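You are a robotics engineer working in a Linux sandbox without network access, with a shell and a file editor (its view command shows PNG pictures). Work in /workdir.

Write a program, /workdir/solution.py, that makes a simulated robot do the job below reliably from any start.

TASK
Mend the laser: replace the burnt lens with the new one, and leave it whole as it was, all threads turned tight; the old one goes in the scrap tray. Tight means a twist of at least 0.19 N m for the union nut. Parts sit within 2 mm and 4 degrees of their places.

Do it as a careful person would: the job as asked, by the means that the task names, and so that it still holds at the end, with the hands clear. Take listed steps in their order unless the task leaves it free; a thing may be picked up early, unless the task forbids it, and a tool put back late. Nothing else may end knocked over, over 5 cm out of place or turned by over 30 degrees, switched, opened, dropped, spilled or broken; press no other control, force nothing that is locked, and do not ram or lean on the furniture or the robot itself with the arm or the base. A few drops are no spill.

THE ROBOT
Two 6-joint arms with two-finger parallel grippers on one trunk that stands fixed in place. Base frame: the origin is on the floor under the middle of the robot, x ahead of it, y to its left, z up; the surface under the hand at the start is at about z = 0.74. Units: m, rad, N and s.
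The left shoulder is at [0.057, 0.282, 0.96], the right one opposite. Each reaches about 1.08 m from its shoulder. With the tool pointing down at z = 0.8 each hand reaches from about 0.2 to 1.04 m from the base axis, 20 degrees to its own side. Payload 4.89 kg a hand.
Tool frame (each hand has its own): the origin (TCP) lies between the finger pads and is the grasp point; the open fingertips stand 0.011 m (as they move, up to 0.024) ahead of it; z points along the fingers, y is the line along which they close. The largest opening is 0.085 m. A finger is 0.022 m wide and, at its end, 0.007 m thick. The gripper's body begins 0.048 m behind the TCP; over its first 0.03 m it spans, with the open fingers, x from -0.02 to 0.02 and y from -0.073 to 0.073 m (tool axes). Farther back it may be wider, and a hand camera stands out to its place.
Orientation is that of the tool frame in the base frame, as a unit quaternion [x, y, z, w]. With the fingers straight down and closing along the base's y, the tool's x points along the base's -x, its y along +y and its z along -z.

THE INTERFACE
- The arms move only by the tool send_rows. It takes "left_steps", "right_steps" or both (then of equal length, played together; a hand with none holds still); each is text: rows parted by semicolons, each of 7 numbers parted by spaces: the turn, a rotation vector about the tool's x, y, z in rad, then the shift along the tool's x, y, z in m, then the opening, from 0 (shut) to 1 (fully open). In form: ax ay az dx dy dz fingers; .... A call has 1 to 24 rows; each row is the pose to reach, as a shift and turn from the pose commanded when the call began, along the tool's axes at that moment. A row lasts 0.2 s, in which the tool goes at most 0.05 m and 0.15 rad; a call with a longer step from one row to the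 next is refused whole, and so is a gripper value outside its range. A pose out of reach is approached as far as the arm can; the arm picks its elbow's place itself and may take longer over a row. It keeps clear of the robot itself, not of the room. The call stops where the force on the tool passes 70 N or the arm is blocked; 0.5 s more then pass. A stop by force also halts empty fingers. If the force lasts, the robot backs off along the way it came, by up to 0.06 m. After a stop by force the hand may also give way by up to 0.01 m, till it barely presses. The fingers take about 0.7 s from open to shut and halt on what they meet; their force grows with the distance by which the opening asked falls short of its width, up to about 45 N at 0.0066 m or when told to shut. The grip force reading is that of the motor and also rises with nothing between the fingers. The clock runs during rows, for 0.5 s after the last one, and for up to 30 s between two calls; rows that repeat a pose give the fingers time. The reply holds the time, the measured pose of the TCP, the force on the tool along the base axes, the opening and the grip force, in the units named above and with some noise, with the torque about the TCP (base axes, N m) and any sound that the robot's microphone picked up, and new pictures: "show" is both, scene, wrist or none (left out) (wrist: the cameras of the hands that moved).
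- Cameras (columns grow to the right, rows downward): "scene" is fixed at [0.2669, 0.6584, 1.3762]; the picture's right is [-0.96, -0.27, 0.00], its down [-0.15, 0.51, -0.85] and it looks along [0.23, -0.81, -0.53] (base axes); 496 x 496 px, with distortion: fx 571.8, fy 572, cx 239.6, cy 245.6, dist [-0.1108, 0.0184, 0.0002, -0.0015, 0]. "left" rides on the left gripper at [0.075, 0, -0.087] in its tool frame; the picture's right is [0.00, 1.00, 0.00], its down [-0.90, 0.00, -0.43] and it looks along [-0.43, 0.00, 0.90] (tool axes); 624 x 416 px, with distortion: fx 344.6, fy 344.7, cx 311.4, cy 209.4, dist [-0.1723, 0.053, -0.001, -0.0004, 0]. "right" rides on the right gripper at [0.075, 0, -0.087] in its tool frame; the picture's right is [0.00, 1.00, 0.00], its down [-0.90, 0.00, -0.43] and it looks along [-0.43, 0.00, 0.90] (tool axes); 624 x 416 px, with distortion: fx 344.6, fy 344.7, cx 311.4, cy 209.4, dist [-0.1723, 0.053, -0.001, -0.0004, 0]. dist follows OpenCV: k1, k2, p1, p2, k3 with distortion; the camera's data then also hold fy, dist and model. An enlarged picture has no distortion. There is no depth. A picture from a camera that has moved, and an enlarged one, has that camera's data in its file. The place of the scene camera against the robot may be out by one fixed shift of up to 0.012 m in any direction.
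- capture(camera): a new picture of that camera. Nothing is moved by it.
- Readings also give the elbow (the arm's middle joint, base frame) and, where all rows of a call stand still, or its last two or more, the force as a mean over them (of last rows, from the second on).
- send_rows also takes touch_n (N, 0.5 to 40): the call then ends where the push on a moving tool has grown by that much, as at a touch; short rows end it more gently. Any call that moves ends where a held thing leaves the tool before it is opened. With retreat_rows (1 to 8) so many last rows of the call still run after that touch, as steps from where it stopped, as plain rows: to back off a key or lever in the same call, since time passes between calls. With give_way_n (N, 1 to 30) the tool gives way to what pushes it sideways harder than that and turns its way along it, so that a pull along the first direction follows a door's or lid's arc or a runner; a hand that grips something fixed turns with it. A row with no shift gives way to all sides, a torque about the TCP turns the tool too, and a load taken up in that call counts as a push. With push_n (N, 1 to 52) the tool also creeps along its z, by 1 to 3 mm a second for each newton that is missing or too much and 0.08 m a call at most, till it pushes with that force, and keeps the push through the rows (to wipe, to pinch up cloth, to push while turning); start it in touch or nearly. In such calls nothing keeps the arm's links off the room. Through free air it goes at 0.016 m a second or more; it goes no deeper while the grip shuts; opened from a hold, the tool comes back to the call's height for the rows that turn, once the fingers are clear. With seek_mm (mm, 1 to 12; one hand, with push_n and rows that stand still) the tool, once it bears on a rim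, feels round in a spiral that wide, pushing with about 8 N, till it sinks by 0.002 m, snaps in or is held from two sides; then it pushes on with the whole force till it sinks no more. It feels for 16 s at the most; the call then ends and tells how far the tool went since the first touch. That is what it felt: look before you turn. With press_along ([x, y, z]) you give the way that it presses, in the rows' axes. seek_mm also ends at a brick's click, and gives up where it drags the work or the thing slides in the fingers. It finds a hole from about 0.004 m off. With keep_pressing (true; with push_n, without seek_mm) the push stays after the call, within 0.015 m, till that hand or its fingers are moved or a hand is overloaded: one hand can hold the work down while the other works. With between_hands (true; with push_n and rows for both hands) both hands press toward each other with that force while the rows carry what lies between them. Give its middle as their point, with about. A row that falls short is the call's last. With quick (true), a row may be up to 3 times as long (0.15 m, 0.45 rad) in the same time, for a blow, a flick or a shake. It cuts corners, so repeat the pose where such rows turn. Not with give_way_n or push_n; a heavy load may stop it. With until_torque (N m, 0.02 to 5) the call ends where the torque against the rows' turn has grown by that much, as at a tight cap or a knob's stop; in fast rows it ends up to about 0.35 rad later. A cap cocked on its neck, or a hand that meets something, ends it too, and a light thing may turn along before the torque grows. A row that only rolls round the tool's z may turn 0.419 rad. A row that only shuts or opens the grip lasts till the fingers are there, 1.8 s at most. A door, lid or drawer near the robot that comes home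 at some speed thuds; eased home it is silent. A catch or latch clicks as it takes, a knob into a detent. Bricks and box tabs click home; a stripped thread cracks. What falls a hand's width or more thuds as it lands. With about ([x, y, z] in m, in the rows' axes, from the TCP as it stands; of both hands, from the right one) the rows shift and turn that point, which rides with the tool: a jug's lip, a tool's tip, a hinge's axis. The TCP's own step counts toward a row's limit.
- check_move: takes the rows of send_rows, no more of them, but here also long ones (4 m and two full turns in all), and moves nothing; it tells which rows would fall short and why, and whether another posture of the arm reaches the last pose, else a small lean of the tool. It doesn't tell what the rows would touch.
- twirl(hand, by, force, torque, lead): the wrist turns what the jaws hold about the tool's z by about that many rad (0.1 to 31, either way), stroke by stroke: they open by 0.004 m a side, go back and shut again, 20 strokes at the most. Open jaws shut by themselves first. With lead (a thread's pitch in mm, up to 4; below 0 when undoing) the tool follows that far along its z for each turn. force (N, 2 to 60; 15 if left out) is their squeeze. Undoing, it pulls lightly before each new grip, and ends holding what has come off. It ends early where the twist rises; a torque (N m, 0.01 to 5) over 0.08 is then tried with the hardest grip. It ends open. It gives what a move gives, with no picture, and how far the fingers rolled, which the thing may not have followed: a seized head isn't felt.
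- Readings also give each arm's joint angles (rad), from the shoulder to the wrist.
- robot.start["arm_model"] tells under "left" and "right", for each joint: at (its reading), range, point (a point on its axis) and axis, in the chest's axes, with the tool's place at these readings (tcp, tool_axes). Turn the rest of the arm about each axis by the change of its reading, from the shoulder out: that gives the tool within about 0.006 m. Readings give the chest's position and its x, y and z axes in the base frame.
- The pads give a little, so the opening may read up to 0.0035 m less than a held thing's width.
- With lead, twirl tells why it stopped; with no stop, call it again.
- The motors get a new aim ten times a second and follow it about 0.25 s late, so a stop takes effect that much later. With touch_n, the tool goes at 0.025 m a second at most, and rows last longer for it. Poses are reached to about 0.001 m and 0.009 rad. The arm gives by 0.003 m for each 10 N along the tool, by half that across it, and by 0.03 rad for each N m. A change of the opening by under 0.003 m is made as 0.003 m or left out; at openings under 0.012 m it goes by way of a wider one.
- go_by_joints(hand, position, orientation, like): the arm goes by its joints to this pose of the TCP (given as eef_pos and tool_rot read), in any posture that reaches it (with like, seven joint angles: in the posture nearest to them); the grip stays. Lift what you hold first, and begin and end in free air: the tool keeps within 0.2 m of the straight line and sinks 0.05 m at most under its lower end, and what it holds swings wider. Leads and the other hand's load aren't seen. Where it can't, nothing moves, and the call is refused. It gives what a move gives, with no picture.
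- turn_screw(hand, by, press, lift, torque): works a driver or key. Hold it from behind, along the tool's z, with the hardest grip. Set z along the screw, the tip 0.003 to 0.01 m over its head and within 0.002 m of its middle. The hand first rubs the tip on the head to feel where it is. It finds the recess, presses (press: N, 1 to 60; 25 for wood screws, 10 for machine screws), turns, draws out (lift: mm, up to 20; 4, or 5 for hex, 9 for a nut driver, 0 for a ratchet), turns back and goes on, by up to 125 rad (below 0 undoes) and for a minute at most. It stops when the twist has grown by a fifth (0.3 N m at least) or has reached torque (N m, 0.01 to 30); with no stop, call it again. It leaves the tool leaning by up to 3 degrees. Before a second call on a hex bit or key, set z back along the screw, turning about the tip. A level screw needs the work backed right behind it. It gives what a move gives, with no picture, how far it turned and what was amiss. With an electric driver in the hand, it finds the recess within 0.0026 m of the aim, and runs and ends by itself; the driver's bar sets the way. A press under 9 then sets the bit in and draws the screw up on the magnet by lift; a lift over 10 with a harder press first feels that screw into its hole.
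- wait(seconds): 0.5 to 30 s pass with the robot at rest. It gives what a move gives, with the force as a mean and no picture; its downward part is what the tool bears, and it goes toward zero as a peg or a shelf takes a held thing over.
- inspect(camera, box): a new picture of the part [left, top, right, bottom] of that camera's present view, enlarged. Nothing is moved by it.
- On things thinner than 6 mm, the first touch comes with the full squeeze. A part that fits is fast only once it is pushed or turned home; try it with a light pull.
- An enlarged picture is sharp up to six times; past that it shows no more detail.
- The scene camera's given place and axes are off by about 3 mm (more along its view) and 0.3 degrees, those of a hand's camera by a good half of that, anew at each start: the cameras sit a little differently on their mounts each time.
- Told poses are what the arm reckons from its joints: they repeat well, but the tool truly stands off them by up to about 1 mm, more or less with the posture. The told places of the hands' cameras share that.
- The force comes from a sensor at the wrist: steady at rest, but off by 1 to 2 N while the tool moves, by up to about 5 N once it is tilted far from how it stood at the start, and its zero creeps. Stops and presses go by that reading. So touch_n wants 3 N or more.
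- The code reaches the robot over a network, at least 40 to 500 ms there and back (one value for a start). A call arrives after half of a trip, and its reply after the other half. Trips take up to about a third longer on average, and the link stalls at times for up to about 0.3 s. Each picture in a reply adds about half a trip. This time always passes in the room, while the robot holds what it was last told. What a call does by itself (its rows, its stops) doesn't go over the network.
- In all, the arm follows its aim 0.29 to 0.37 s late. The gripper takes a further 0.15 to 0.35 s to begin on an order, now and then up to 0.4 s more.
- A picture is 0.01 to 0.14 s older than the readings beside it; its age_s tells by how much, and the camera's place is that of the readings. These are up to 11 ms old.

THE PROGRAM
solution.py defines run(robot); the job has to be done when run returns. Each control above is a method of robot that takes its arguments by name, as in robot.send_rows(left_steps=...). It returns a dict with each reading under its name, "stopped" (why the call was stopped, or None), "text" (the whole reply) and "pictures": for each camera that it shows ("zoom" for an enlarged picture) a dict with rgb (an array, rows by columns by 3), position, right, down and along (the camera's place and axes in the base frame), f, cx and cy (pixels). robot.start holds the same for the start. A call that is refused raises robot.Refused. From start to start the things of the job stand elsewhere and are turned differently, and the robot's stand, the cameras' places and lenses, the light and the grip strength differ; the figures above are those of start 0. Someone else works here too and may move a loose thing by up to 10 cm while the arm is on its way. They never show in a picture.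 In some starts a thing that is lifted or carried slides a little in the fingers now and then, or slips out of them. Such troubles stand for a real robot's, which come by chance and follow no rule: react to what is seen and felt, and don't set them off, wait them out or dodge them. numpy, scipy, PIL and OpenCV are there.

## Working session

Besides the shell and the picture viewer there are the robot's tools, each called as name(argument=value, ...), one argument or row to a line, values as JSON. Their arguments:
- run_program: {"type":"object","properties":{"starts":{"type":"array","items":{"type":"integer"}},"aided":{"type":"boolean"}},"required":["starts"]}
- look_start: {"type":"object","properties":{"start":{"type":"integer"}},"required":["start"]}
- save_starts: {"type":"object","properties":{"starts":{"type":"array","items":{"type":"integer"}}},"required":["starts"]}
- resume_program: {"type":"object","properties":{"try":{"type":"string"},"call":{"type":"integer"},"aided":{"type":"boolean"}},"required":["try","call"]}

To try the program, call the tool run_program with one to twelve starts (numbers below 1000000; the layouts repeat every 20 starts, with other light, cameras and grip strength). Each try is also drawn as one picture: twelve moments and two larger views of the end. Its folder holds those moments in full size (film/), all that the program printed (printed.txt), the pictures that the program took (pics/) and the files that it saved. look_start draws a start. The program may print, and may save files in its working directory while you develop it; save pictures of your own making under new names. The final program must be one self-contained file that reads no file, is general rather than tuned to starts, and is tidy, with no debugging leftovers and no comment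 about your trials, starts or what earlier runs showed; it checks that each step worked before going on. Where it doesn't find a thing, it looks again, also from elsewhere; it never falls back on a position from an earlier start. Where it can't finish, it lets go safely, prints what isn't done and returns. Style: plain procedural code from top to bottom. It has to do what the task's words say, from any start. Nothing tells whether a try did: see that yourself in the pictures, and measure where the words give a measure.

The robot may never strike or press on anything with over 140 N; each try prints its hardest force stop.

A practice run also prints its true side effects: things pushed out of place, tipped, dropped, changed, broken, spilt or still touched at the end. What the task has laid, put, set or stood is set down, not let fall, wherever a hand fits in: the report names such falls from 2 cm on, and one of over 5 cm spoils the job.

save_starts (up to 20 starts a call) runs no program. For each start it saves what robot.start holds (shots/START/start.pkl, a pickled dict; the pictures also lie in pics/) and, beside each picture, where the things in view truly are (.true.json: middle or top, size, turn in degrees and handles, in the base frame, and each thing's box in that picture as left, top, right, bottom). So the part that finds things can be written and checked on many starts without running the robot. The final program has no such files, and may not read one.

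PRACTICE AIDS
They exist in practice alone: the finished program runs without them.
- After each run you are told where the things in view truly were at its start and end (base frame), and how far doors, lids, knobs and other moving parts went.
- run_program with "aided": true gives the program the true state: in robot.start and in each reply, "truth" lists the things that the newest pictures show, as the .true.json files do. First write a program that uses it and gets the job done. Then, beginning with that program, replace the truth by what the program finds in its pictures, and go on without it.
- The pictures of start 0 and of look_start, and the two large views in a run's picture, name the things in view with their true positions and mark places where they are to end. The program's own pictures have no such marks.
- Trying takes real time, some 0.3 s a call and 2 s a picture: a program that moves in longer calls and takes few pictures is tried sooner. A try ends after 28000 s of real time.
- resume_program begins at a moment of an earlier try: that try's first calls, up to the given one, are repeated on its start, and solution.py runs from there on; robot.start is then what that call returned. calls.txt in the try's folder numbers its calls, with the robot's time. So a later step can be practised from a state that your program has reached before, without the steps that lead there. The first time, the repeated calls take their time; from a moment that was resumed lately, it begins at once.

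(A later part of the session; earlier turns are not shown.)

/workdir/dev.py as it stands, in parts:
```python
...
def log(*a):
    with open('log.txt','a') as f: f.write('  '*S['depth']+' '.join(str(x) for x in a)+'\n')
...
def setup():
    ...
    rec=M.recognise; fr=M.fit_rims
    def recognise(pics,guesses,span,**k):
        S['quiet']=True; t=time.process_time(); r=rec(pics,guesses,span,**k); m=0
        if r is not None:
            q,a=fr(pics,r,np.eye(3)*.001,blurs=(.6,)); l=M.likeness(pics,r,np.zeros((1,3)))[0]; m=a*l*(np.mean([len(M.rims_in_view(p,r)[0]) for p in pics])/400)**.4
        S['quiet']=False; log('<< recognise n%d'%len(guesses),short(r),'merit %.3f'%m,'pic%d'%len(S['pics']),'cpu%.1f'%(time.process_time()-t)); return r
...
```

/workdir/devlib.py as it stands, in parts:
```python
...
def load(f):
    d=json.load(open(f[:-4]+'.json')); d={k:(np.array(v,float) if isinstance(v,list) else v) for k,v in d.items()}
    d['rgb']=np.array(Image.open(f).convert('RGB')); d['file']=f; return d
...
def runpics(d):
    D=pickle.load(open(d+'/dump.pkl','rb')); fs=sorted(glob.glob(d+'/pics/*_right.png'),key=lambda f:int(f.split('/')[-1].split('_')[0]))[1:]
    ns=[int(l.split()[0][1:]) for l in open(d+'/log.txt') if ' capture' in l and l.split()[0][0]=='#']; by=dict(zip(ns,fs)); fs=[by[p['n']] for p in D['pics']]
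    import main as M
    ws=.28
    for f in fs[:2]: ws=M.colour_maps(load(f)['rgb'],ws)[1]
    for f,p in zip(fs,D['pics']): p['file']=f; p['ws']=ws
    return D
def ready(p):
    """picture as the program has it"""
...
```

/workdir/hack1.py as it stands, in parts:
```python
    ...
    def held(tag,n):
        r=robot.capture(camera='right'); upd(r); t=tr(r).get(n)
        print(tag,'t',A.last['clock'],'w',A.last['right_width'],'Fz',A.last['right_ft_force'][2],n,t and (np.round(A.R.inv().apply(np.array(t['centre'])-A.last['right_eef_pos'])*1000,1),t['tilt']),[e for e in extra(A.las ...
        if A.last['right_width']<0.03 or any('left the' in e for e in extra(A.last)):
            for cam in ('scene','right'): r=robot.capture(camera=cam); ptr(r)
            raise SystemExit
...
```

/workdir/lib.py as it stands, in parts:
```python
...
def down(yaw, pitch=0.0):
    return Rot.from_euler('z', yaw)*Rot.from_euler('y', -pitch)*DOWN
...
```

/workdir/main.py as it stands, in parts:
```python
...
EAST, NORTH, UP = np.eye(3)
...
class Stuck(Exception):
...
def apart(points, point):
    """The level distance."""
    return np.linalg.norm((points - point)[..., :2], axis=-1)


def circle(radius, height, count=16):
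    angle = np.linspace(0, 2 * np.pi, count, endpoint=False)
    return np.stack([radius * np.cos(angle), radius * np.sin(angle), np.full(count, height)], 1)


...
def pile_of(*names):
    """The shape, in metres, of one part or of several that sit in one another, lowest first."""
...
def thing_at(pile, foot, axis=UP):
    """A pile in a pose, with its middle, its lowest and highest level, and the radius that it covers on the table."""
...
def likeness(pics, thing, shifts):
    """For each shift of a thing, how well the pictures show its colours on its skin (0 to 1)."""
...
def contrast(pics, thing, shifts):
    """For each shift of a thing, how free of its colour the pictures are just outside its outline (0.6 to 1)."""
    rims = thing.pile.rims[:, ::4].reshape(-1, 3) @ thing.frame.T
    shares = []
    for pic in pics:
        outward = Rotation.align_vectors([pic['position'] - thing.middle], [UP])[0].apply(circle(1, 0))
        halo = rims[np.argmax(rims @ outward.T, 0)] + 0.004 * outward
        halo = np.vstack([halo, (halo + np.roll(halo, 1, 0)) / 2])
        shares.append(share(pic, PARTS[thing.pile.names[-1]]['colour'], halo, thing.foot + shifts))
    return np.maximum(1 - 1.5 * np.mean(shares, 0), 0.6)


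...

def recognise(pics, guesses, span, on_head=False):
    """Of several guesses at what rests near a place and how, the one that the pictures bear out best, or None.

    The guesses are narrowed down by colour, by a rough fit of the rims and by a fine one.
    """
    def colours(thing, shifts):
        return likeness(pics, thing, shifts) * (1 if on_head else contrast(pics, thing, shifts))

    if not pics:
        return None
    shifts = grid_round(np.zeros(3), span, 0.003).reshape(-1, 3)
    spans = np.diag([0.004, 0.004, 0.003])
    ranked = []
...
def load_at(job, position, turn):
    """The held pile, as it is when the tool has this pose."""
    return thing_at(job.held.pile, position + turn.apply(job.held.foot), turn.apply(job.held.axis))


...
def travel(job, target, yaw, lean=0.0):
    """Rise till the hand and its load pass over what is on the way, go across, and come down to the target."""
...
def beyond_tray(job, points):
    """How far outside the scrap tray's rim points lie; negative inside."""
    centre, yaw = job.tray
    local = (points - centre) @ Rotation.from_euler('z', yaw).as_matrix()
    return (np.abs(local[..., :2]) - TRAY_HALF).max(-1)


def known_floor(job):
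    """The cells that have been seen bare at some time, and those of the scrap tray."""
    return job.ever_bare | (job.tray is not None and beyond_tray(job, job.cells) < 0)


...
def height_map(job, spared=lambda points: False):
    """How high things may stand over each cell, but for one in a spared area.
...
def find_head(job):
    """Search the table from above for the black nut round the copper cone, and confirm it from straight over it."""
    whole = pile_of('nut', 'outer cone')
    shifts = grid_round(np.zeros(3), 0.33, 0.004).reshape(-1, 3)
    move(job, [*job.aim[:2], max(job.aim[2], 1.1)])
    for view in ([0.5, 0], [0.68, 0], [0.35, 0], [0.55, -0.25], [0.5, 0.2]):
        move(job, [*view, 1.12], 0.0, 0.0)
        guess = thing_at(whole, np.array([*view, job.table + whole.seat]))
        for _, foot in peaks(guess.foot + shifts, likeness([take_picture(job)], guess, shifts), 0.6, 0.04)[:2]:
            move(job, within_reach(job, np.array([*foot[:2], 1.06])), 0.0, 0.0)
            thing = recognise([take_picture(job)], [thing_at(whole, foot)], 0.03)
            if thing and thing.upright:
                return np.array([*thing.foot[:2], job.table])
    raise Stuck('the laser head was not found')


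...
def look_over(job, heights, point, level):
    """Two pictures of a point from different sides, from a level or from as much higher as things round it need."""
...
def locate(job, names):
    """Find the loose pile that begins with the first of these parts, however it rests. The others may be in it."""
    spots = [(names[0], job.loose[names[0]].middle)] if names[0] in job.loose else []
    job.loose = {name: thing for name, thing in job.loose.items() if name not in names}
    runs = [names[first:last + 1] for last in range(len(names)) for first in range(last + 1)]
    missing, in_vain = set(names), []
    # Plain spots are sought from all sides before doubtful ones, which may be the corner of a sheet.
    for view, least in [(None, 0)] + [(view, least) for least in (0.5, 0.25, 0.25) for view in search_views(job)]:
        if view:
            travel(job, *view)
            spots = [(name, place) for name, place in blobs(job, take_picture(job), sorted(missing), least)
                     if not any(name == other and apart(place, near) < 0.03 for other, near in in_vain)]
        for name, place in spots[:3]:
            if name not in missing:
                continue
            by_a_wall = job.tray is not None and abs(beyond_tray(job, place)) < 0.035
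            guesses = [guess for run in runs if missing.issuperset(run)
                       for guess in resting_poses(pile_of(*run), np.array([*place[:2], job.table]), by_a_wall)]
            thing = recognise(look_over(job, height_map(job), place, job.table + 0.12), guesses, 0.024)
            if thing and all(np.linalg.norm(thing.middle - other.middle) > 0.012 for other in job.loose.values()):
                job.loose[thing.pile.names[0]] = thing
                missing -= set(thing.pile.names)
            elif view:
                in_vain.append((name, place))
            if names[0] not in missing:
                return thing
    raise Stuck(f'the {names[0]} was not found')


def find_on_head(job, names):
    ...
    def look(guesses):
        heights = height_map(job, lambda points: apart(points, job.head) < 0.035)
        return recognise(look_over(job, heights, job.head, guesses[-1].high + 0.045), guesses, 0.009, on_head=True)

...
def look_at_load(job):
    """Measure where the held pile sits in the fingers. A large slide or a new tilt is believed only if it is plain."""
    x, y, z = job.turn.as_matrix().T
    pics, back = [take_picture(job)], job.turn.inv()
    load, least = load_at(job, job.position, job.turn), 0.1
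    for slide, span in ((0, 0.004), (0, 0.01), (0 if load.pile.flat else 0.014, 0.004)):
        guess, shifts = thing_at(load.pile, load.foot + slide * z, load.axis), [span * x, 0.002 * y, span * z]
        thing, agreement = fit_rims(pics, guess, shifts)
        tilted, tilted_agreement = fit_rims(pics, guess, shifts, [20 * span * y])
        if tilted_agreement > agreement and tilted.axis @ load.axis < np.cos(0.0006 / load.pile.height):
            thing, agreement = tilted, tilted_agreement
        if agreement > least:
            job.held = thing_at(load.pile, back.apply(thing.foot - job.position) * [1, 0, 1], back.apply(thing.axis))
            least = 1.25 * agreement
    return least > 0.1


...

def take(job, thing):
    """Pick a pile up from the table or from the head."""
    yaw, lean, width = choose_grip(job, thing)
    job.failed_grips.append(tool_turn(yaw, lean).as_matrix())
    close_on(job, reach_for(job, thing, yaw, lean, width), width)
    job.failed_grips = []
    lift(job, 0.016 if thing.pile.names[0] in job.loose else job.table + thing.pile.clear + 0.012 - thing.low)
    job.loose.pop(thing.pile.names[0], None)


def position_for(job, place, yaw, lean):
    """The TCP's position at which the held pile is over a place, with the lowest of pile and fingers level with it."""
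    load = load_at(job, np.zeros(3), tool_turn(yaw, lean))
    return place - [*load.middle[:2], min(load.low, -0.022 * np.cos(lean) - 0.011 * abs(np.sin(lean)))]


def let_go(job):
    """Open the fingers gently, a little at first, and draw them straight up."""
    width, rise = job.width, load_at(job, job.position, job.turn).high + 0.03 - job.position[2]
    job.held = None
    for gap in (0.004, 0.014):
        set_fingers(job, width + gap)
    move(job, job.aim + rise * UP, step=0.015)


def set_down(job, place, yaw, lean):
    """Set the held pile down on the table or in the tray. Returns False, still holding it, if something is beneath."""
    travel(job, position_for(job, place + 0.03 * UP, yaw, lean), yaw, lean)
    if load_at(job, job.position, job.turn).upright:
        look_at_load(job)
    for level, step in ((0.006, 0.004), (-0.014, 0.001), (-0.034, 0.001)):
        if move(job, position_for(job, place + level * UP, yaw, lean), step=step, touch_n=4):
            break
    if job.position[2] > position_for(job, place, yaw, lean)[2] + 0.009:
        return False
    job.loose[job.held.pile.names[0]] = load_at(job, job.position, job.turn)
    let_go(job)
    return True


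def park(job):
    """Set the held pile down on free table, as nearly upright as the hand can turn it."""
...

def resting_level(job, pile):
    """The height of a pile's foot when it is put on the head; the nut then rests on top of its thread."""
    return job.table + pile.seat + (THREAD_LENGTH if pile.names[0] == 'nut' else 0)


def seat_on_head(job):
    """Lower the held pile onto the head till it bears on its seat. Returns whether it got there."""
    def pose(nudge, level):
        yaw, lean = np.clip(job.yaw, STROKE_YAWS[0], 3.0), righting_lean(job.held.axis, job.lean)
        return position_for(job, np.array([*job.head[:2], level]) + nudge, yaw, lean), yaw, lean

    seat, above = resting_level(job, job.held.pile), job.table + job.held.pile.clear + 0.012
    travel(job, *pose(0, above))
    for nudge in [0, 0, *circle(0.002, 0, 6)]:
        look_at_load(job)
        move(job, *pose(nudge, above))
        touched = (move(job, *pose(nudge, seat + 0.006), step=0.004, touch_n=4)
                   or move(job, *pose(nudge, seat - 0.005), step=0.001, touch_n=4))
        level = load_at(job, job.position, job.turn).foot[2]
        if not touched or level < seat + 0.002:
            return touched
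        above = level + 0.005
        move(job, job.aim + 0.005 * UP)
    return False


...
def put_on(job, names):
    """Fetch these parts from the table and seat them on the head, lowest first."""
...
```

View /workdir/sheet.png

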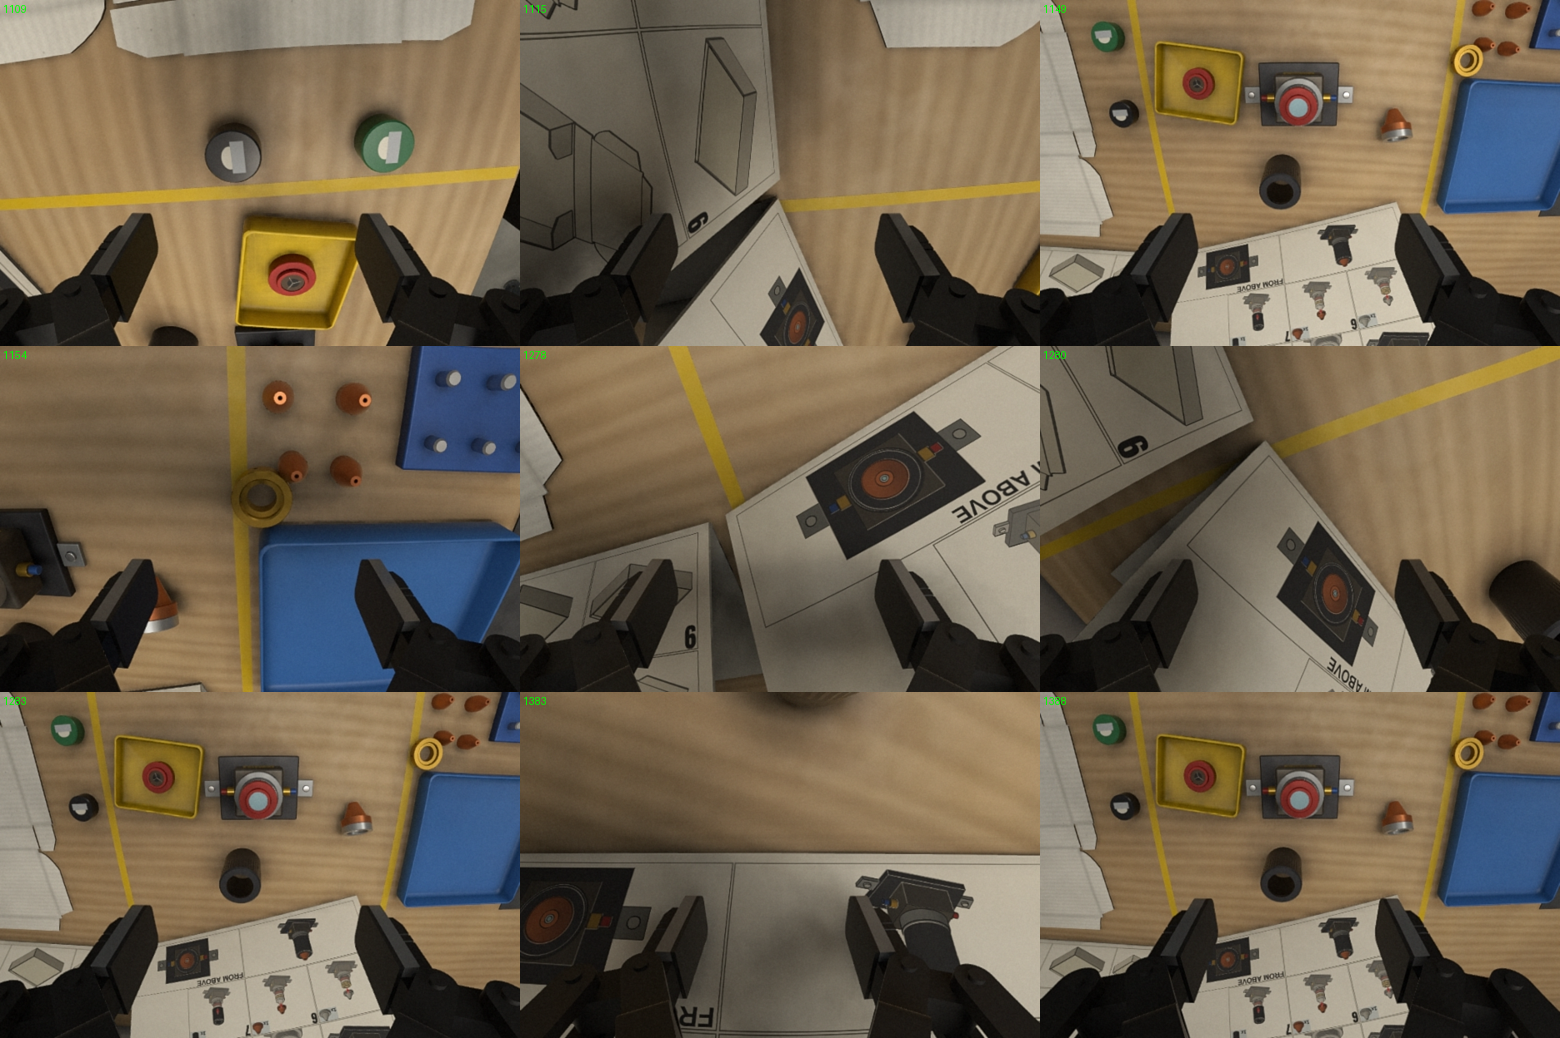

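```bash
cd /workdir && python - <<'E'
s=open('main.py').read()
def rep(a,b,n=1):
    global s
    assert s.count(a)==n,(a,s.count(a))
    s=s.replace(a,b)
# C: contrast
rep('''    """For each shift of a thing, how free of its colour the pictures are just outside its outline (0.6 to 1)."""''',
    '''    """For each shift of a thing, how free of its colour the pictures are just outside its outline (up to 1)."""''')
rep("    return np.maximum(1 - 1.5 * np.mean(shares, 0), 0.6)","    return 1 - 1.5 * np.mean(shares, 0)")
rep("def recognise(pics, guesses, span, on_head=False):","def recognise(pics, guesses, span, trust):")
rep('''    The guesses are narrowed down by colour, by a rough fit of the rims and by a fine one.
''','''    The guesses are narrowed down by colour, by a rough fit of the rims and by a fine one. The less the trust (0 to 1)
    in the place, the more a thing has to stand out from what is round it.
''')
rep("        return likeness(pics, thing, shifts) * (1 if on_head else contrast(pics, thing, shifts))",
    "        return likeness(pics, thing, shifts) * np.maximum(contrast(pics, thing, shifts), trust)")
rep("[thing_at(whole, foot)], 0.03)","[thing_at(whole, foot)], 0.03, 0.6)")
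rep("guesses, 0.009, on_head=True)","guesses, 0.009, 1.0)")
rep('''            thing = recognise(look_over(job, height_map(job), place, job.table + 0.12), guesses, 0.024)
''','''            familiar = apart(place, job.head) < 0.09 or known_floor(job)[apart(job.cells, place) < 0.02].mean() > 0.9
            thing = recognise(look_over(job, height_map(job), place, job.table + 0.12), guesses, 0.024, 0.6 * familiar)
''')
# A: slides
rep('''    for slide, span in ((0, 0.004), (0, 0.01), (0 if load.pile.flat else 0.014, 0.004)):
''','''    for slide, span in [(0, 0.004), (0, 0.01)] + [(slide * (not load.pile.flat), 0.004) for slide in (0.014, 0.024)]:
''')
rep('''def let_go(job):
''','''def is_down(job, level):
    """Whether the held pile has come down to a level. If it seems not to have, look whether it has slid down."""
    def below():
        return job.position[2] < position_for(job, level * UP, job.yaw, job.lean)[2]

    return below() or (look_at_load(job) and below())


def let_go(job):
''')
rep('''    if job.position[2] > position_for(job, place, yaw, lean)[2] + 0.009:
        return False
''','''    if not is_down(job, place[2] + 0.009):
        return False
''')
rep('''    travel(job, *pose(0, above))
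    for nudge in [0, 0, *circle(0.002, 0, 6)]:
        look_at_load(job)
        move''','''    travel(job, *pose(0, above))
    look_at_load(job)
    for nudge in [0, 0, *circle(0.002, 0, 6)]:
        move''')
rep('''        level = load_at(job, job.position, job.turn).foot[2]
        if not touched or level < seat + 0.002:
            return touched
        above = level + 0.005
''','''        if not touched or is_down(job, seat + 0.002):
            return touched
        above = load_at(job, job.position, job.turn).foot[2] + 0.005
''')
# B: neighbour
rep('''def resting_level(job, pile):
''','''def make_room(job, thing):
    """When grips on a pile keep failing, park the tallest loose pile beside it elsewhere."""
    others = [other for other in job.loose.values()
              if 0.012 < apart(other.middle, thing.middle) < 0.1 and beyond_tray(job, other.middle) > 0]
    if others and len(job.failed_grips) % 3 == 2:
        take(job, locate(job, max(others, key=lambda other: other.high).pile.names))
        park(job)


def resting_level(job, pile):
''')
rep('''        try:
            take(job, thing)
            if not thing.upright:
''','''        try:
            make_room(job, thing)
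            take(job, thing)
            if not thing.upright:
''')
open('main.py','w').write(s)
E
awk 'length>120' main.py; cat devlib.py; grep -n "on_head" *.py | grep -v -e find_on_head -e seat_on_head | head
```

```text
import json, glob, pickle, numpy as np, cv2
from PIL import Image
def load(f):
    d=json.load(open(f[:-4]+'.json')); d={k:(np.array(v,float) if isinstance(v,list) else v) for k,v in d.items()}
    d['rgb']=np.array(Image.open(f).convert('RGB')); d['file']=f; return d
def truth0(s):
    T={}
    for f in glob.glob(f'/workdir/shots/{s%20}/pics/*.true.json'):
        for o in json.load(open(f))['things']: T[o['name']]=o
    return T
def sheet(ims,n,out,scale=1):
    h=max(i.shape[0] for i in ims); w=max(i.shape[1] for i in ims)
    m=np.zeros((-(-len(ims)//n)*h,n*w,3),np.uint8)
    for k,i in enumerate(ims): m[k//n*h:k//n*h+i.shape[0],k%n*w:k%n*w+i.shape[1]]=i
    if scale!=1: m=cv2.resize(m,None,fx=scale,fy=scale,interpolation=cv2.INTER_AREA)
    Image.fromarray(m).save(out)
def toolframe(p):
    a=np.arctan2(.43,.9); 
    x=-np.cos(a)*p['down']-np.sin(a)*p['along']; z=-np.sin(a)*p['down']+np.cos(a)*p['along']; y=p['right']
    return p['position']-.075*x+.087*z,np.stack([x,y,z],1)
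def overlay(pic,part,foot,axis,half=None,scale=None,size=380,txt=''):
    import vis
    pts,uv,seen=vis.rims_in_sight(pic,part,foot,axis)
    c=(uv.reshape(-1,2).min(0)+uv.reshape(-1,2).max(0))/2; half=half or np.ptp(uv.reshape(-1,2),axis=0).max()*.6; k=size/2/half
    M=np.array([[k,0,size/2-k*c[0]],[0,k,size/2-k*c[1]]])
    im=cv2.warpAffine((255*(pic['rgb']/255.)**0.7).astype(np.uint8),M,(size,size),flags=cv2.INTER_CUBIC)
    for q in uv[:,::2][seen[:,::2]]: cv2.circle(im,tuple(np.rint((M@[*q,1])*8).astype(int)),6,(0,255,0),-1,cv2.LINE_AA,3)
    cv2.putText(im,txt,(3,14),0,.45,(0,0,255),1,cv2.LINE_AA)
    return im
def runpics(d):
    D=pickle.load(open(d+'/dump.pkl','rb')); fs=sorted(glob.glob(d+'/pics/*_right.png'),key=lambda f:int(f.split('/')[-1].split('_')[0]))[1:]
    ns=[int(l.split()[0][1:]) for l in open(d+'/log.txt') if ' capture' in l and l.split()[0][0]=='#']; by=dict(zip(ns,fs)); fs=[by[p['n']] for p in D['pics']]
    import main as M
    ws=.28
    for f in fs[:2]: ws=M.colour_maps(load(f)['rgb'],ws)[1]
    for f,p in zip(fs,D['pics']): p['file']=f; p['ws']=ws
    return D
def ready(p):
    """picture as the program has it"""
    import main as M
    from scipy.spatial.transform import Rotation as R
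    q=load(p['file']); q['position']=q['position']+R.from_quat(p['quat']).apply(p['cam']); q.update(M.colour_maps(q['rgb'],p.get('ws',.28))[0])
    half=p['width']/2-0.004; t=R.from_quat(p['quat'])
    (l,top),(r,_)=M.project(q,p['position']+t.apply([[0.016,-half,0.024],[0.016,half,0.024]]))
    q['open']=np.ones(q['rgb'].shape[:2],np.float32); q['open'][int(top):,:int(l)]=q['open'][int(top):,int(r):]=0
    q['tcp']=p['position']; q['gradient']=M.gradients(q['rgb']); return q
def crop(pic,c,half=0.036,size=300):
    import main as M
    uv=M.project(pic,np.array([c]))[0]; k=size/2/(half*pic['f']/((c-pic['position'])@pic['along']))
    A=np.array([[k,0,size/2-k*uv[0]],[0,k,size/2-k*uv[1]]])
    return cv2.warpAffine(pic['rgb'],A,(size,size),flags=cv2.INTER_CUBIC),A
main_try.py:288:def recognise(pics, guesses, span, on_head=False):
main_try.py:294:        return likeness(pics, thing, shifts) * (1 if on_head else contrast(pics, thing, shifts))
main_try.py:705:        return recognise(look_over(job, heights, job.head, guesses[-1].high + 0.045), guesses, 0.009, on_head=True)
solution.py:292:def recognise(pics, guesses, span, on_head=False):
solution.py:298:        return likeness(pics, thing, shifts) * (1 if on_head else contrast(pics, thing, shifts))
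solution.py:710:        return recognise(look_over(job, heights, job.head, guesses[-1].high + 0.045), guesses, 0.009, on_head=True)
t11.py:10:        M.RANK[:]=[]; t=M.recognise(pics,G,.009,on_head=True)
```

```bash
cd /workdir && python - <<'E'
s=open('main.py').read()
a='''    for slide, span in [(0, 0.004), (0, 0.01)] + [(slide * (not load.pile.flat), 0.004) for slide in (0.014, 0.024)]:
'''
b='''    for slide, span in [(0, 0.004), (0, 0.01)] + ([] if load.pile.flat else [(0.014, 0.004), (0.024, 0.004)]):
'''
assert a in s
open('main.py','w').write(s.replace(a,b))
E
cat > t38.py <<'E'
import sys,glob,numpy as np,collections
from types import SimpleNamespace as N
from multiprocessing import Pool
from scipy.spatial.transform import Rotation as R
import main as M, devlib as L
def one(d):
    out=[]
    try: D=L.runpics(d)
    except Exception as e: return out
    for p in D['pics']:
        if not p['held']: continue
        names,foot,axis=p['held']
        if names[0] not in('nut','seal ring') or axis[2]>-0.99: continue
        nm={'nut':'union nut','seal ring':'seal ring'}[names[0]]
        t=p['truth'].get(nm)
        if not t: continue
        turn=R.from_quat(p['quat']); true_z=t[2]/1000
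        if abs((p['position']+turn.apply(foot))[2]-true_z)>0.004: continue
        pic=L.ready(p); M.take_picture=lambda job:pic
        for s in ((0,6,10,14,18,21,25,29) if names[0]=='nut' else (0,)):
            job=N(position=p['position'],turn=turn,held=M.thing_at(M.pile_of(*names),foot-[0,0,s/1000],axis))
            ok=M.look_at_load(job)
            out.append((names[0],s,ok,(M.load_at(job,job.position,job.turn).foot[2]-true_z)*1000))
    return out
if __name__=='__main__':
    ds=sorted(glob.glob('runs/039_start*')+glob.glob('runs/044_start*'))
    res=sum(Pool(6).map(one,ds),[])
    g=collections.defaultdict(list)
    for n,s,ok,e in res: g[n,s].append((ok,e))
    for k,v in sorted(g.items()):
        e=np.array([x[1] for x in v]); print(k,len(v),'ok',sum(x[0] for x in v),'good',(abs(e)<2.5).sum(),'worst %.1f'%abs(e).max())
E
nproc; time python t38.py
```

```text
2
('nut', 0) 73 ok 73 good 72 worst 2.5
('nut', 6) 73 ok 73 good 72 worst 2.6
('nut', 10) 73 ok 73 good 72 worst 2.6
('nut', 14) 73 ok 73 good 72 worst 2.7
('nut', 18) 73 ok 73 good 72 worst 2.6
('nut', 21) 73 ok 73 good 72 worst 2.6
('nut', 25) 73 ok 73 good 72 worst 2.6
('nut', 29) 73 ok 73 good 72 worst 2.6
('seal ring', 0) 75 ok 75 good 75 worst 1.4
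real	7m9.428s
user	14m8.085s
sys	0m1.806s
```

```bash
cd /workdir; cp main.py v/main_v6h.py; cat > slide.py <<'E'
"""development only: 17xxx/18xxx belief of nut shifted before lowering (park / seat); 19xxx two failed grips beside the nut; 20xxx futile search for a seal ring"""
import sys,os,numpy as np
sys.path.insert(0,'/workdir')
import dev,drop
def patch(spy):
    M=dev.M; start=int(os.getcwd().split('start')[-1].split('_')[0]); kind=start//1000; st=dict(arm=False,done=False,n=0)
    if kind in (17,18):
        name='set_down' if kind==17 else 'seat_on_head'; fn=getattr(M,name); look=M.look_at_load
        def w(job,*a):
            st['arm']=job.held.pile.names==('nut',) and not st['done']
            try: return fn(job,*a)
            finally: st['arm']=False
        def l(job):
            r=look(job)
            if st['arm']:
                st['arm']=False; st['done']=True; h=job.held
                job.held=M.thing_at(h.pile,h.foot-[0,0,0.021 if kind==17 else 0.009],h.axis); dev.log('INJECT slide')
            return r
        setattr(M,name,w); M.look_at_load=l
    elif kind==19:
        pp=M.parking_pose; rf=M.reach_for
        def parking_pose(job,lean):
            if job.held.pile.names==M.STACK and 'nut' in job.loose and not st['done']:
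                st['done']=True; keep=job.wood.copy(); job.wood&=M.apart(job.cells,job.loose['nut'].middle)<0.125
                r=pp(job,lean); job.wood[:]=keep
                if r: return r
            return pp(job,lean)
        def reach_for(job,thing,*a):
            if thing.pile.names==M.STACK and 'seal ring' in job.loose and st['n']<2:
                st['n']+=1; dev.log('INJECT failed grip'); raise M.Slipped
            return rf(job,thing,*a)
        M.parking_pose=parking_pose; M.reach_for=reach_for
    elif kind==20:
        def take_off(job,names): dev.log('INJECT futile search'); M.put_on(job,('seal ring',))
        M.take_off=take_off
    else: drop.patch(spy)
def run(robot): dev.run(robot,patch)
E
printf "import sys\nsys.path.insert(0,'/workdir')\nfrom slide import run\n" > solution.py
```

```text
(no output)
```

run_program(
  starts=[17007,18001,19002,20006,20019,2119],
  aided=true,
)

```text
start 17007: the program ran to its end; ended at 10 s after 8 calls; force stops 0; side effects: none; picture: runs/045_start17007/film.png
truly, at the start (base frame, m): new lens middle [0.809, -0.054, 0.748], turned 102.0 degrees; outer cone middle [0.78, 0.065, 0.876], turned -90.0 degrees; union nut middle [0.78, 0.065, 0.839], turned -90.0 degrees; scrap tray top [0.906, -0.086, 0.744], turned 91.0 degrees; nozzle tip middle [0.605, 0.312, 0.756], turned 90.0 degrees; nozzle tip middle [0.605, 0.362, 0.756], turned 90.0 degrees; green sample mount middle [0.69, -0.2, 0.75], turned -90.0 degrees; sample box left front ear middle [0.656, -0.289, 0.741], turned to 0.0 degrees (shut 90.0, open 0.0); nozzle tip middle [0.655, 0.312, 0.756], turned 90.0 degrees; nozzle tip middle [0.655, 0.362, 0.756], turned 90.0 degrees; nozzle tip middle [0.705, 0.312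, 0.756], turned 90.0 degrees; sample box inner wall middle [0.612, -0.4, 0.741], turned to 0.0 degrees (shut 90.0, open 0.0); sample box wall top middle [0.634, -0.4, 0.741], turned to 0.0 degrees (shut 90.0, open 0.0); sample box left side middle [0.753, -0.289, 0.741], turned to 0.0 degrees (shut 90.0, open 0.0); nozzle tip middle [0.705, 0.362, 0.756], turned 90.0 degrees; sample box front wall middle [0.657, -0.4, 0.741], turned to -0.0 degrees (shut 90.0, open 0.0)
truly, at the end (base frame, m): new lens middle [0.809, -0.054, 0.748], turned 102.0 degrees; inner cone middle [0.78, 0.065, 0.867], turned -90.0 degrees; outer cone middle [0.78, 0.065, 0.876], turned -90.0 degrees; union nut middle [0.78, 0.065, 0.839], turned -90.0 degrees; scrap tray top [0.906, -0.086, 0.744], turned 91.0 degrees; scrap tray middle [0.906, -0.086, 0.752], turned -89.0 degrees; black sample mount middle [0.8, -0.2, 0.75], turned -90.0 degrees; green sample mount middle [0.69, -0.2, 0.75], turned -90.0 degrees; nozzle tip middle [0.705, 0.312, 0.756], turned 90.0 degrees; nozzle tip middle [0.655, 0.312, 0.756], turned 90.0 degrees; head leaflet middle [1.115, 0.069, 0.873], turned -84.0 degrees; nozzle tip middle [0.605, 0.362, 0.756], turned 90.0 degrees; nozzle tip middle [0.605, 0.312, 0.756], turned 90.0 degrees; nozzle tip middle [0.705, 0.362, 0.756], turned 90.0 degrees; nozzle tip middle [0.655, 0.362, 0.756], turned 90.0 degrees
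truly, parts that move: sample box left front ear turns from 90 (shut) to 0 (open) degrees: 0 at the start, 0 to 0 on the way, 0 at the end; sample box inner wall turns from 90 (shut) to 0 (open) degrees: 0 at the start, 0 to 0 on the way, 0 at the end; sample box wall top turns from 90 (shut) to 0 (open) degrees: 0 at the start, 0 to 0 on the way, 0 at the end; sample box left side turns from 90 (shut) to 0 (open) degrees: 0 at the start, 0 to 0 on the way, 0 at the end; sample box front wall turns from 90 (shut) to 0 (open) degrees: -0 at the start, -0 to -0 on the way, -0 at the end
Stopped: setup.<locals>.recognise() takes 3 positional arguments but 4 were given. Not done: find the head, the new lens and the scrap tray; unscrew the nut; take the rings and cones off; put the burnt lens in the scrap tray; fit the new lens; put the rings and cones back; put the nut back; tighten the nut.

start 18001: the program ran to its end; ended at 8 s after 8 calls; force stops 0; side effects: none; picture: runs/045_start18001/film.png
truly, at the start (base frame, m): new lens middle [0.489, 0.155, 0.748], turned 68.0 degrees; outer cone middle [0.53, 0.015, 0.876], turned -90.0 degrees; union nut middle [0.53, 0.015, 0.839], turned -90.0 degrees; scrap tray top [0.599, -0.12, 0.744], turned 104.0 degrees; blue tray middle [0.605, 0.358, 0.757], turned -90.0 degrees; nozzle tip middle [0.455, 0.312, 0.756], turned 90.0 degrees; nozzle tip middle [0.455, 0.262, 0.756], turned 90.0 degrees; scrap tray middle [0.599, -0.12, 0.752], turned -76.0 degrees; black sample mount middle [0.55, -0.25, 0.75], turned -90.0 degrees; nozzle tip middle [0.405, 0.312, 0.756], turned 90.0 degrees; nozzle tip middle [0.405, 0.262, 0.756], turned 90.0 degrees; green sample mount middle [0.44, -0.25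, 0.75], turned -90.0 degrees; nozzle tip middle [0.355, 0.312, 0.756], turned 90.0 degrees; nozzle tip middle [0.355, 0.262, 0.756], turned 90.0 degrees; sample box left side middle [0.503, -0.339, 0.741], turned to 0.0 degrees (shut 90.0, open 0.0); sample box left back ear middle [0.599, -0.339, 0.741], turned to 0.0 degrees (shut 90.0, open 0.0)
truly, at the end (base frame, m): new lens middle [0.489, 0.155, 0.748], turned 68.0 degrees; inner cone middle [0.53, 0.015, 0.867], turned -90.0 degrees; outer cone middle [0.53, 0.015, 0.876], turned -90.0 degrees; union nut middle [0.53, 0.015, 0.839], turned -90.0 degrees; scrap tray top [0.599, -0.12, 0.744], turned 104.0 degrees; scrap tray middle [0.599, -0.12, 0.752], turned -76.0 degrees; head leaflet middle [0.815, 0.005, 0.873], turned -100.0 degrees; nozzle tip middle [0.455, 0.262, 0.756], turned 90.0 degrees; black sample mount middle [0.55, -0.25, 0.75], turned -90.0 degrees; nozzle tip middle [0.455, 0.312, 0.756], turned 90.0 degrees; nozzle tip middle [0.405, 0.312, 0.756], turned 90.0 degrees; nozzle tip middle [0.405, 0.262, 0.756], turned 90.0 degrees; green sample mount middle [0.44, -0.25, 0.75], turned -90.0 degrees; nozzle tip middle [0.355, 0.312, 0.756], turned 90.0 degrees; blue tray middle [0.605, 0.358, 0.757], turned -90.0 degrees; nozzle tip middle [0.355, 0.262, 0.756], turned 90.0 degrees
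truly, parts that move: sample box left side turns from 90 (shut) to 0 (open) degrees: 0 at the start, 0 to 0 on the way, 0 at the end; sample box left back ear turns from 90 (shut) to 0 (open) degrees: 0 at the start, 0 to 0 on the way, 0 at the end; sample box left front ear turns from 90 (shut) to 0 (open) degrees: 0 at the start, 0 to 0 on the way, 0 at the end; sample box left lid wing turns from 90 (shut) to 0 (open) degrees: 0 at the start, 0 to 0 on the way, 0 at the end
Stopped: setup.<locals>.recognise() takes 3 positional arguments but 4 were given. Not done: find the head, the new lens and the scrap tray; unscrew the nut; take the rings and cones off; put the burnt lens in the scrap tray; fit the new lens; put the rings and cones back; put the nut back; tighten the nut.

start 19002: the program ran to its end; ended at 12 s after 8 calls; force stops 0; side effects: none; picture: runs/045_start19002/film.png
truly, at the start (base frame, m): new lens middle [0.418, 0.096, 0.748], turned -71.0 degrees; outer cone middle [0.43, -0.035, 0.876], turned -90.0 degrees; union nut middle [0.43, -0.035, 0.839], turned -90.0 degrees; scrap tray top [0.5, -0.183, 0.744], turned 65.0 degrees; head leaflet middle [0.723, -0.049, 0.873], turned -96.0 degrees; blue tray middle [0.505, 0.308, 0.757], turned -90.0 degrees; nozzle tip middle [0.355, 0.212, 0.756], turned 90.0 degrees; black sample mount middle [0.45, -0.3, 0.75], turned -90.0 degrees; nozzle tip middle [0.355, 0.262, 0.756], turned 90.0 degrees; scrap tray middle [0.5, -0.183, 0.752], turned -115.0 degrees; sample box left back ear middle [0.499, -0.389, 0.741], turned to 0.0 degrees (shut 90.0, open 0.0); nozzle tip middle [0.305, 0.212, 0.756], turned 90.0 degrees; sample box left lid wing middle [0.593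, -0.398, 0.741], turned to 0.0 degrees (shut 90.0, open 0.0); sample box left side middle [0.403, -0.389, 0.741], turned to 0.0 degrees (shut 90.0, open 0.0); green sample mount middle [0.34, -0.3, 0.75], turned -90.0 degrees
truly, at the end (base frame, m): new lens middle [0.418, 0.096, 0.748], turned -71.0 degrees; inner cone middle [0.43, -0.035, 0.867], turned -90.0 degrees; outer cone middle [0.43, -0.035, 0.876], turned -90.0 degrees; union nut middle [0.43, -0.035, 0.839], turned -90.0 degrees; scrap tray top [0.5, -0.183, 0.744], turned 65.0 degrees; scrap tray middle [0.5, -0.183, 0.752], turned -115.0 degrees; head leaflet middle [0.723, -0.049, 0.873], turned -96.0 degrees; nozzle tip middle [0.355, 0.212, 0.756], turned 90.0 degrees; black sample mount middle [0.45, -0.3, 0.75], turned -90.0 degrees; nozzle tip middle [0.305, 0.212, 0.756], turned 90.0 degrees; green sample mount middle [0.34, -0.3, 0.75], turned -90.0 degrees; blue tray middle [0.505, 0.308, 0.757], turned -90.0 degrees; nozzle tip middle [0.355, 0.262, 0.756], turned 90.0 degrees; nozzle tip middle [0.305, 0.262, 0.756], turned 90.0 degrees
truly, parts that move: sample box left back ear turns from 90 (shut) to 0 (open) degrees: 0 at the start, 0 to 0 on the way, 0 at the end; sample box left lid wing turns from 90 (shut) to 0 (open) degrees: 0 at the start, 0 to 0 on the way, 0 at the end; sample box left side turns from 90 (shut) to 0 (open) degrees: 0 at the start, 0 to 0 on the way, 0 at the end
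Stopped: setup.<locals>.recognise() takes 3 positional arguments but 4 were given. Not done: find the head, the new lens and the scrap tray; unscrew the nut; take the rings and cones off; put the burnt lens in the scrap tray; fit the new lens; put the rings and cones back; put the nut back; tighten the nut.

start 20006: the program ran to its end; ended at 9 s after 8 calls; force stops 0; side effects: none; picture: runs/045_start20006/film.png
truly, at the start (base frame, m): new lens middle [0.639, 0.133, 0.748], turned -102.0 degrees; outer cone middle [0.53, 0.065, 0.876], turned -90.0 degrees; union nut middle [0.53, 0.065, 0.839], turned -90.0 degrees; scrap tray top [0.51, -0.074, 0.744], turned 80.0 degrees; blue tray middle [0.605, 0.408, 0.757], turned -90.0 degrees; nozzle tip middle [0.455, 0.362, 0.756], turned 90.0 degrees; nozzle tip middle [0.455, 0.312, 0.756], turned 90.0 degrees; nozzle tip middle [0.405, 0.362, 0.756], turned 90.0 degrees; nozzle tip middle [0.405, 0.312, 0.756], turned 90.0 degrees; black sample mount middle [0.55, -0.2, 0.75], turned -90.0 degrees; green sample mount middle [0.44, -0.2, 0.75], turned -90.0 degrees; sample box left side middle [0.503, -0.289, 0.741], turned to 0.0 degrees (shut 90.0, open 0.0); sample box left back ear middle [0.599, -0.289, 0.741], turned to 0.0 degrees (shut 90.0, open 0.0); scrap tray middle [0.51, -0.074, 0.752], turned -100.0 degrees; sample box left front ear middle [0.406, -0.289, 0.741], turned to 0.0 degrees (shut 90.0, open 0.0)
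truly, at the end (base frame, m): new lens middle [0.639, 0.133, 0.748], turned -102.0 degrees; inner cone middle [0.53, 0.065, 0.867], turned -90.0 degrees; outer cone middle [0.53, 0.065, 0.876], turned -90.0 degrees; union nut middle [0.53, 0.065, 0.839], turned -90.0 degrees; scrap tray top [0.51, -0.074, 0.744], turned 80.0 degrees; scrap tray middle [0.51, -0.074, 0.752], turned -100.0 degrees; nozzle tip middle [0.455, 0.362, 0.756], turned 90.0 degrees; nozzle tip middle [0.405, 0.362, 0.756], turned 90.0 degrees; head leaflet middle [0.85, 0.054, 0.873], turned -75.0 degrees; nozzle tip middle [0.455, 0.312, 0.756], turned 90.0 degrees; black sample mount middle [0.55, -0.2, 0.75], turned -90.0 degrees; nozzle tip middle [0.405, 0.312, 0.756], turned 90.0 degrees; blue tray middle [0.605, 0.408, 0.757], turned -90.0 degrees; green sample mount middle [0.44, -0.2, 0.75], turned -90.0 degrees
truly, parts that move: sample box left side turns from 90 (shut) to 0 (open) degrees: 0 at the start, 0 to 0 on the way, 0 at the end; sample box left back ear turns from 90 (shut) to 0 (open) degrees: 0 at the start, 0 to 0 on the way, 0 at the end; sample box left front ear turns from 90 (shut) to 0 (open) degrees: 0 at the start, 0 to 0 on the way, 0 at the end
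Stopped: setup.<locals>.recognise() takes 3 positional arguments but 4 were given. Not done: find the head, the new lens and the scrap tray; unscrew the nut; take the rings and cones off; put the burnt lens in the scrap tray; fit the new lens; put the rings and cones back; put the nut back; tighten the nut.

start 20019: the program ran to its end; ended at 8 s after 8 calls; force stops 0; side effects: none; picture: runs/045_start20019/film.png
truly, at the start (base frame, m): new lens middle [0.389, 0.074, 0.748], turned 103.0 degrees; outer cone middle [0.48, 0.065, 0.876], turned -90.0 degrees; union nut middle [0.48, 0.065, 0.839], turned -90.0 degrees; scrap tray top [0.549, -0.075, 0.744], turned 65.0 degrees; black sample mount middle [0.5, -0.2, 0.75], turned -90.0 degrees; scrap tray middle [0.549, -0.075, 0.752], turned -115.0 degrees; green sample mount middle [0.39, -0.2, 0.75], turned -90.0 degrees; sample box left back ear middle [0.549, -0.289, 0.741], turned to 0.0 degrees (shut 90.0, open 0.0); sample box left side middle [0.453, -0.289, 0.741], turned to 0.0 degrees (shut 90.0, open 0.0); sample box left lid wing middle [0.643, -0.298, 0.741], turned to 0.0 degrees (shut 90.0, open 0.0); head leaflet middle [0.758, 0.046, 0.873], turned -86.0 degrees; blue tray middle [0.555, 0.408, 0.757], turned -90.0 degrees; sample box left front ear middle [0.356, -0.289, 0.741], turned to 0.0 degrees (shut 90.0, open 0.0); nozzle tip middle [0.405, 0.312, 0.756], turned 90.0 degrees; nozzle tip middle [0.405, 0.362, 0.756], turned 90.0 degrees; sample box back wall middle [0.55, -0.4, 0.741], turned to -0.0 degrees (shut 90.0, open 0.0)
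truly, at the end (base frame, m): new lens middle [0.389, 0.074, 0.748], turned 103.0 degrees; inner cone middle [0.48, 0.065, 0.867], turned -90.0 degrees; outer cone middle [0.48, 0.065, 0.876], turned -90.0 degrees; union nut middle [0.48, 0.065, 0.839], turned -90.0 degrees; scrap tray top [0.549, -0.075, 0.744], turned 65.0 degrees; scrap tray middle [0.549, -0.075, 0.752], turned -115.0 degrees; head leaflet middle [0.758, 0.046, 0.873], turned -86.0 degrees; nozzle tip middle [0.405, 0.312, 0.756], turned 90.0 degrees; black sample mount middle [0.5, -0.2, 0.75], turned -90.0 degrees; nozzle tip middle [0.355, 0.312, 0.756], turned 90.0 degrees; green sample mount middle [0.39, -0.2, 0.75], turned -90.0 degrees; nozzle tip middle [0.405, 0.362, 0.756], turned 90.0 degrees; blue tray middle [0.555, 0.408, 0.757], turned -90.0 degrees; nozzle tip middle [0.305, 0.312, 0.756], turned 90.0 degrees; nozzle tip middle [0.355, 0.362, 0.756], turned 90.0 degrees; nozzle tip middle [0.305, 0.362, 0.756], turned 90.0 degrees
truly, parts that move: sample box left back ear turns from 90 (shut) to 0 (open) degrees: 0 at the start, 0 to 0 on the way, 0 at the end; sample box left side turns from 90 (shut) to 0 (open) degrees: 0 at the start, 0 to 0 on the way, 0 at the end; sample box left lid wing turns from 90 (shut) to 0 (open) degrees: 0 at the start, 0 to 0 on the way, 0 at the end; sample box left front ear turns from 90 (shut) to 0 (open) degrees: 0 at the start, 0 to 0 on the way, 0 at the end; sample box back wall turns from 90 (shut) to 0 (open) degrees: -0 at the start, -0 to -0 on the way, -0 at the end
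Stopped: setup.<locals>.recognise() takes 3 positional arguments but 4 were given. Not done: find the head, the new lens and the scrap tray; unscrew the nut; take the rings and cones off; put the burnt lens in the scrap tray; fit the new lens; put the rings and cones back; put the nut back; tighten the nut.

start 2119: the program ran to its end; ended at 12 s after 8 calls; force stops 0; side effects: none; picture: runs/045_start2119/film.png
truly, at the start (base frame, m): new lens middle [0.389, 0.074, 0.748], turned 103.0 degrees; outer cone middle [0.48, 0.065, 0.876], turned -90.0 degrees; union nut middle [0.48, 0.065, 0.839], turned -90.0 degrees; scrap tray top [0.549, -0.075, 0.744], turned 65.0 degrees; black sample mount middle [0.5, -0.2, 0.75], turned -90.0 degrees; blue tray middle [0.555, 0.408, 0.757], turned -90.0 degrees; sample box left back ear middle [0.549, -0.289, 0.741], turned to 0.0 degrees (shut 90.0, open 0.0); green sample mount middle [0.39, -0.2, 0.75], turned -90.0 degrees; scrap tray middle [0.549, -0.075, 0.752], turned -115.0 degrees; sample box left side middle [0.453, -0.289, 0.741], turned to 0.0 degrees (shut 90.0, open 0.0); nozzle tip middle [0.405, 0.312, 0.756], turned 90.0 degrees; nozzle tip middle [0.405, 0.362, 0.756], turned 90.0 degrees; sample box left lid wing middle [0.643, -0.298, 0.741], turned to 0.0 degrees (shut 90.0, open 0.0); sample box left front ear middle [0.356, -0.289, 0.741], turned to 0.0 degrees (shut 90.0, open 0.0); sample box back wall middle [0.55, -0.4, 0.741], turned to -0.0 degrees (shut 90.0, open 0.0); nozzle tip middle [0.355, 0.312, 0.756], turned 90.0 degrees
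truly, at the end (base frame, m): new lens middle [0.389, 0.074, 0.748], turned 103.0 degrees; inner cone middle [0.48, 0.065, 0.867], turned -90.0 degrees; outer cone middle [0.48, 0.065, 0.876], turned -90.0 degrees; union nut middle [0.48, 0.065, 0.839], turned -90.0 degrees; scrap tray top [0.549, -0.075, 0.744], turned 65.0 degrees; scrap tray middle [0.549, -0.075, 0.752], turned -115.0 degrees; head leaflet middle [0.758, 0.046, 0.873], turned -86.0 degrees; nozzle tip middle [0.405, 0.362, 0.756], turned 90.0 degrees; blue tray middle [0.555, 0.408, 0.757], turned -90.0 degrees; nozzle tip middle [0.405, 0.312, 0.756], turned 90.0 degrees; nozzle tip middle [0.355, 0.362, 0.756], turned 90.0 degrees; black sample mount middle [0.5, -0.2, 0.75], turned -90.0 degrees; nozzle tip middle [0.355, 0.312, 0.756], turned 90.0 degrees; nozzle tip middle [0.305, 0.362, 0.756], turned 90.0 degrees; green sample mount middle [0.39, -0.2, 0.75], turned -90.0 degrees; nozzle tip middle [0.305, 0.312, 0.756], turned 90.0 degrees
truly, parts that move: sample box left back ear turns from 90 (shut) to 0 (open) degrees: 0 at the start, 0 to 0 on the way, 0 at the end; sample box left side turns from 90 (shut) to 0 (open) degrees: 0 at the start, 0 to 0 on the way, 0 at the end; sample box left lid wing turns from 90 (shut) to 0 (open) degrees: 0 at the start, 0 to 0 on the way, 0 at the end; sample box left front ear turns from 90 (shut) to 0 (open) degrees: 0 at the start, 0 to 0 on the way, 0 at the end; sample box back wall turns from 90 (shut) to 0 (open) degrees: -0 at the start, -0 to -0 on the way, -0 at the end
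Stopped: setup.<locals>.recognise() takes 3 positional arguments but 4 were given. Not done: find the head, the new lens and the scrap tray; unscrew the nut; take the rings and cones off; put the burnt lens in the scrap tray; fit the new lens; put the rings and cones back; put the nut back; tighten the nut.
```

```bash
cd /workdir && sed -i 's/def recognise(pics,guesses,span,\*\*k):/def recognise(pics,guesses,span,trust):/; s/r=rec(pics,guesses,span,\*\*k)/r=rec(pics,guesses,span,trust)/; s/'"'"'clear_of_walls'"'"'): trace(n)/'"'"'clear_of_walls'"'"','"'"'make_room'"'"'): trace(n)/' dev.py && grep -n "trust\|make_room" dev.py | cut -c1-160
```

```text
59:    for n in ('find_head','locate','locate_tray','find_on_head','take','park','set_down','seat_on_head','unscrew','screw_on','recover','take_off','put_on','l
64:    def recognise(pics,guesses,span,trust):
65:        S['quiet']=True; t=time.process_time(); r=rec(pics,guesses,span,trust); m=0
```

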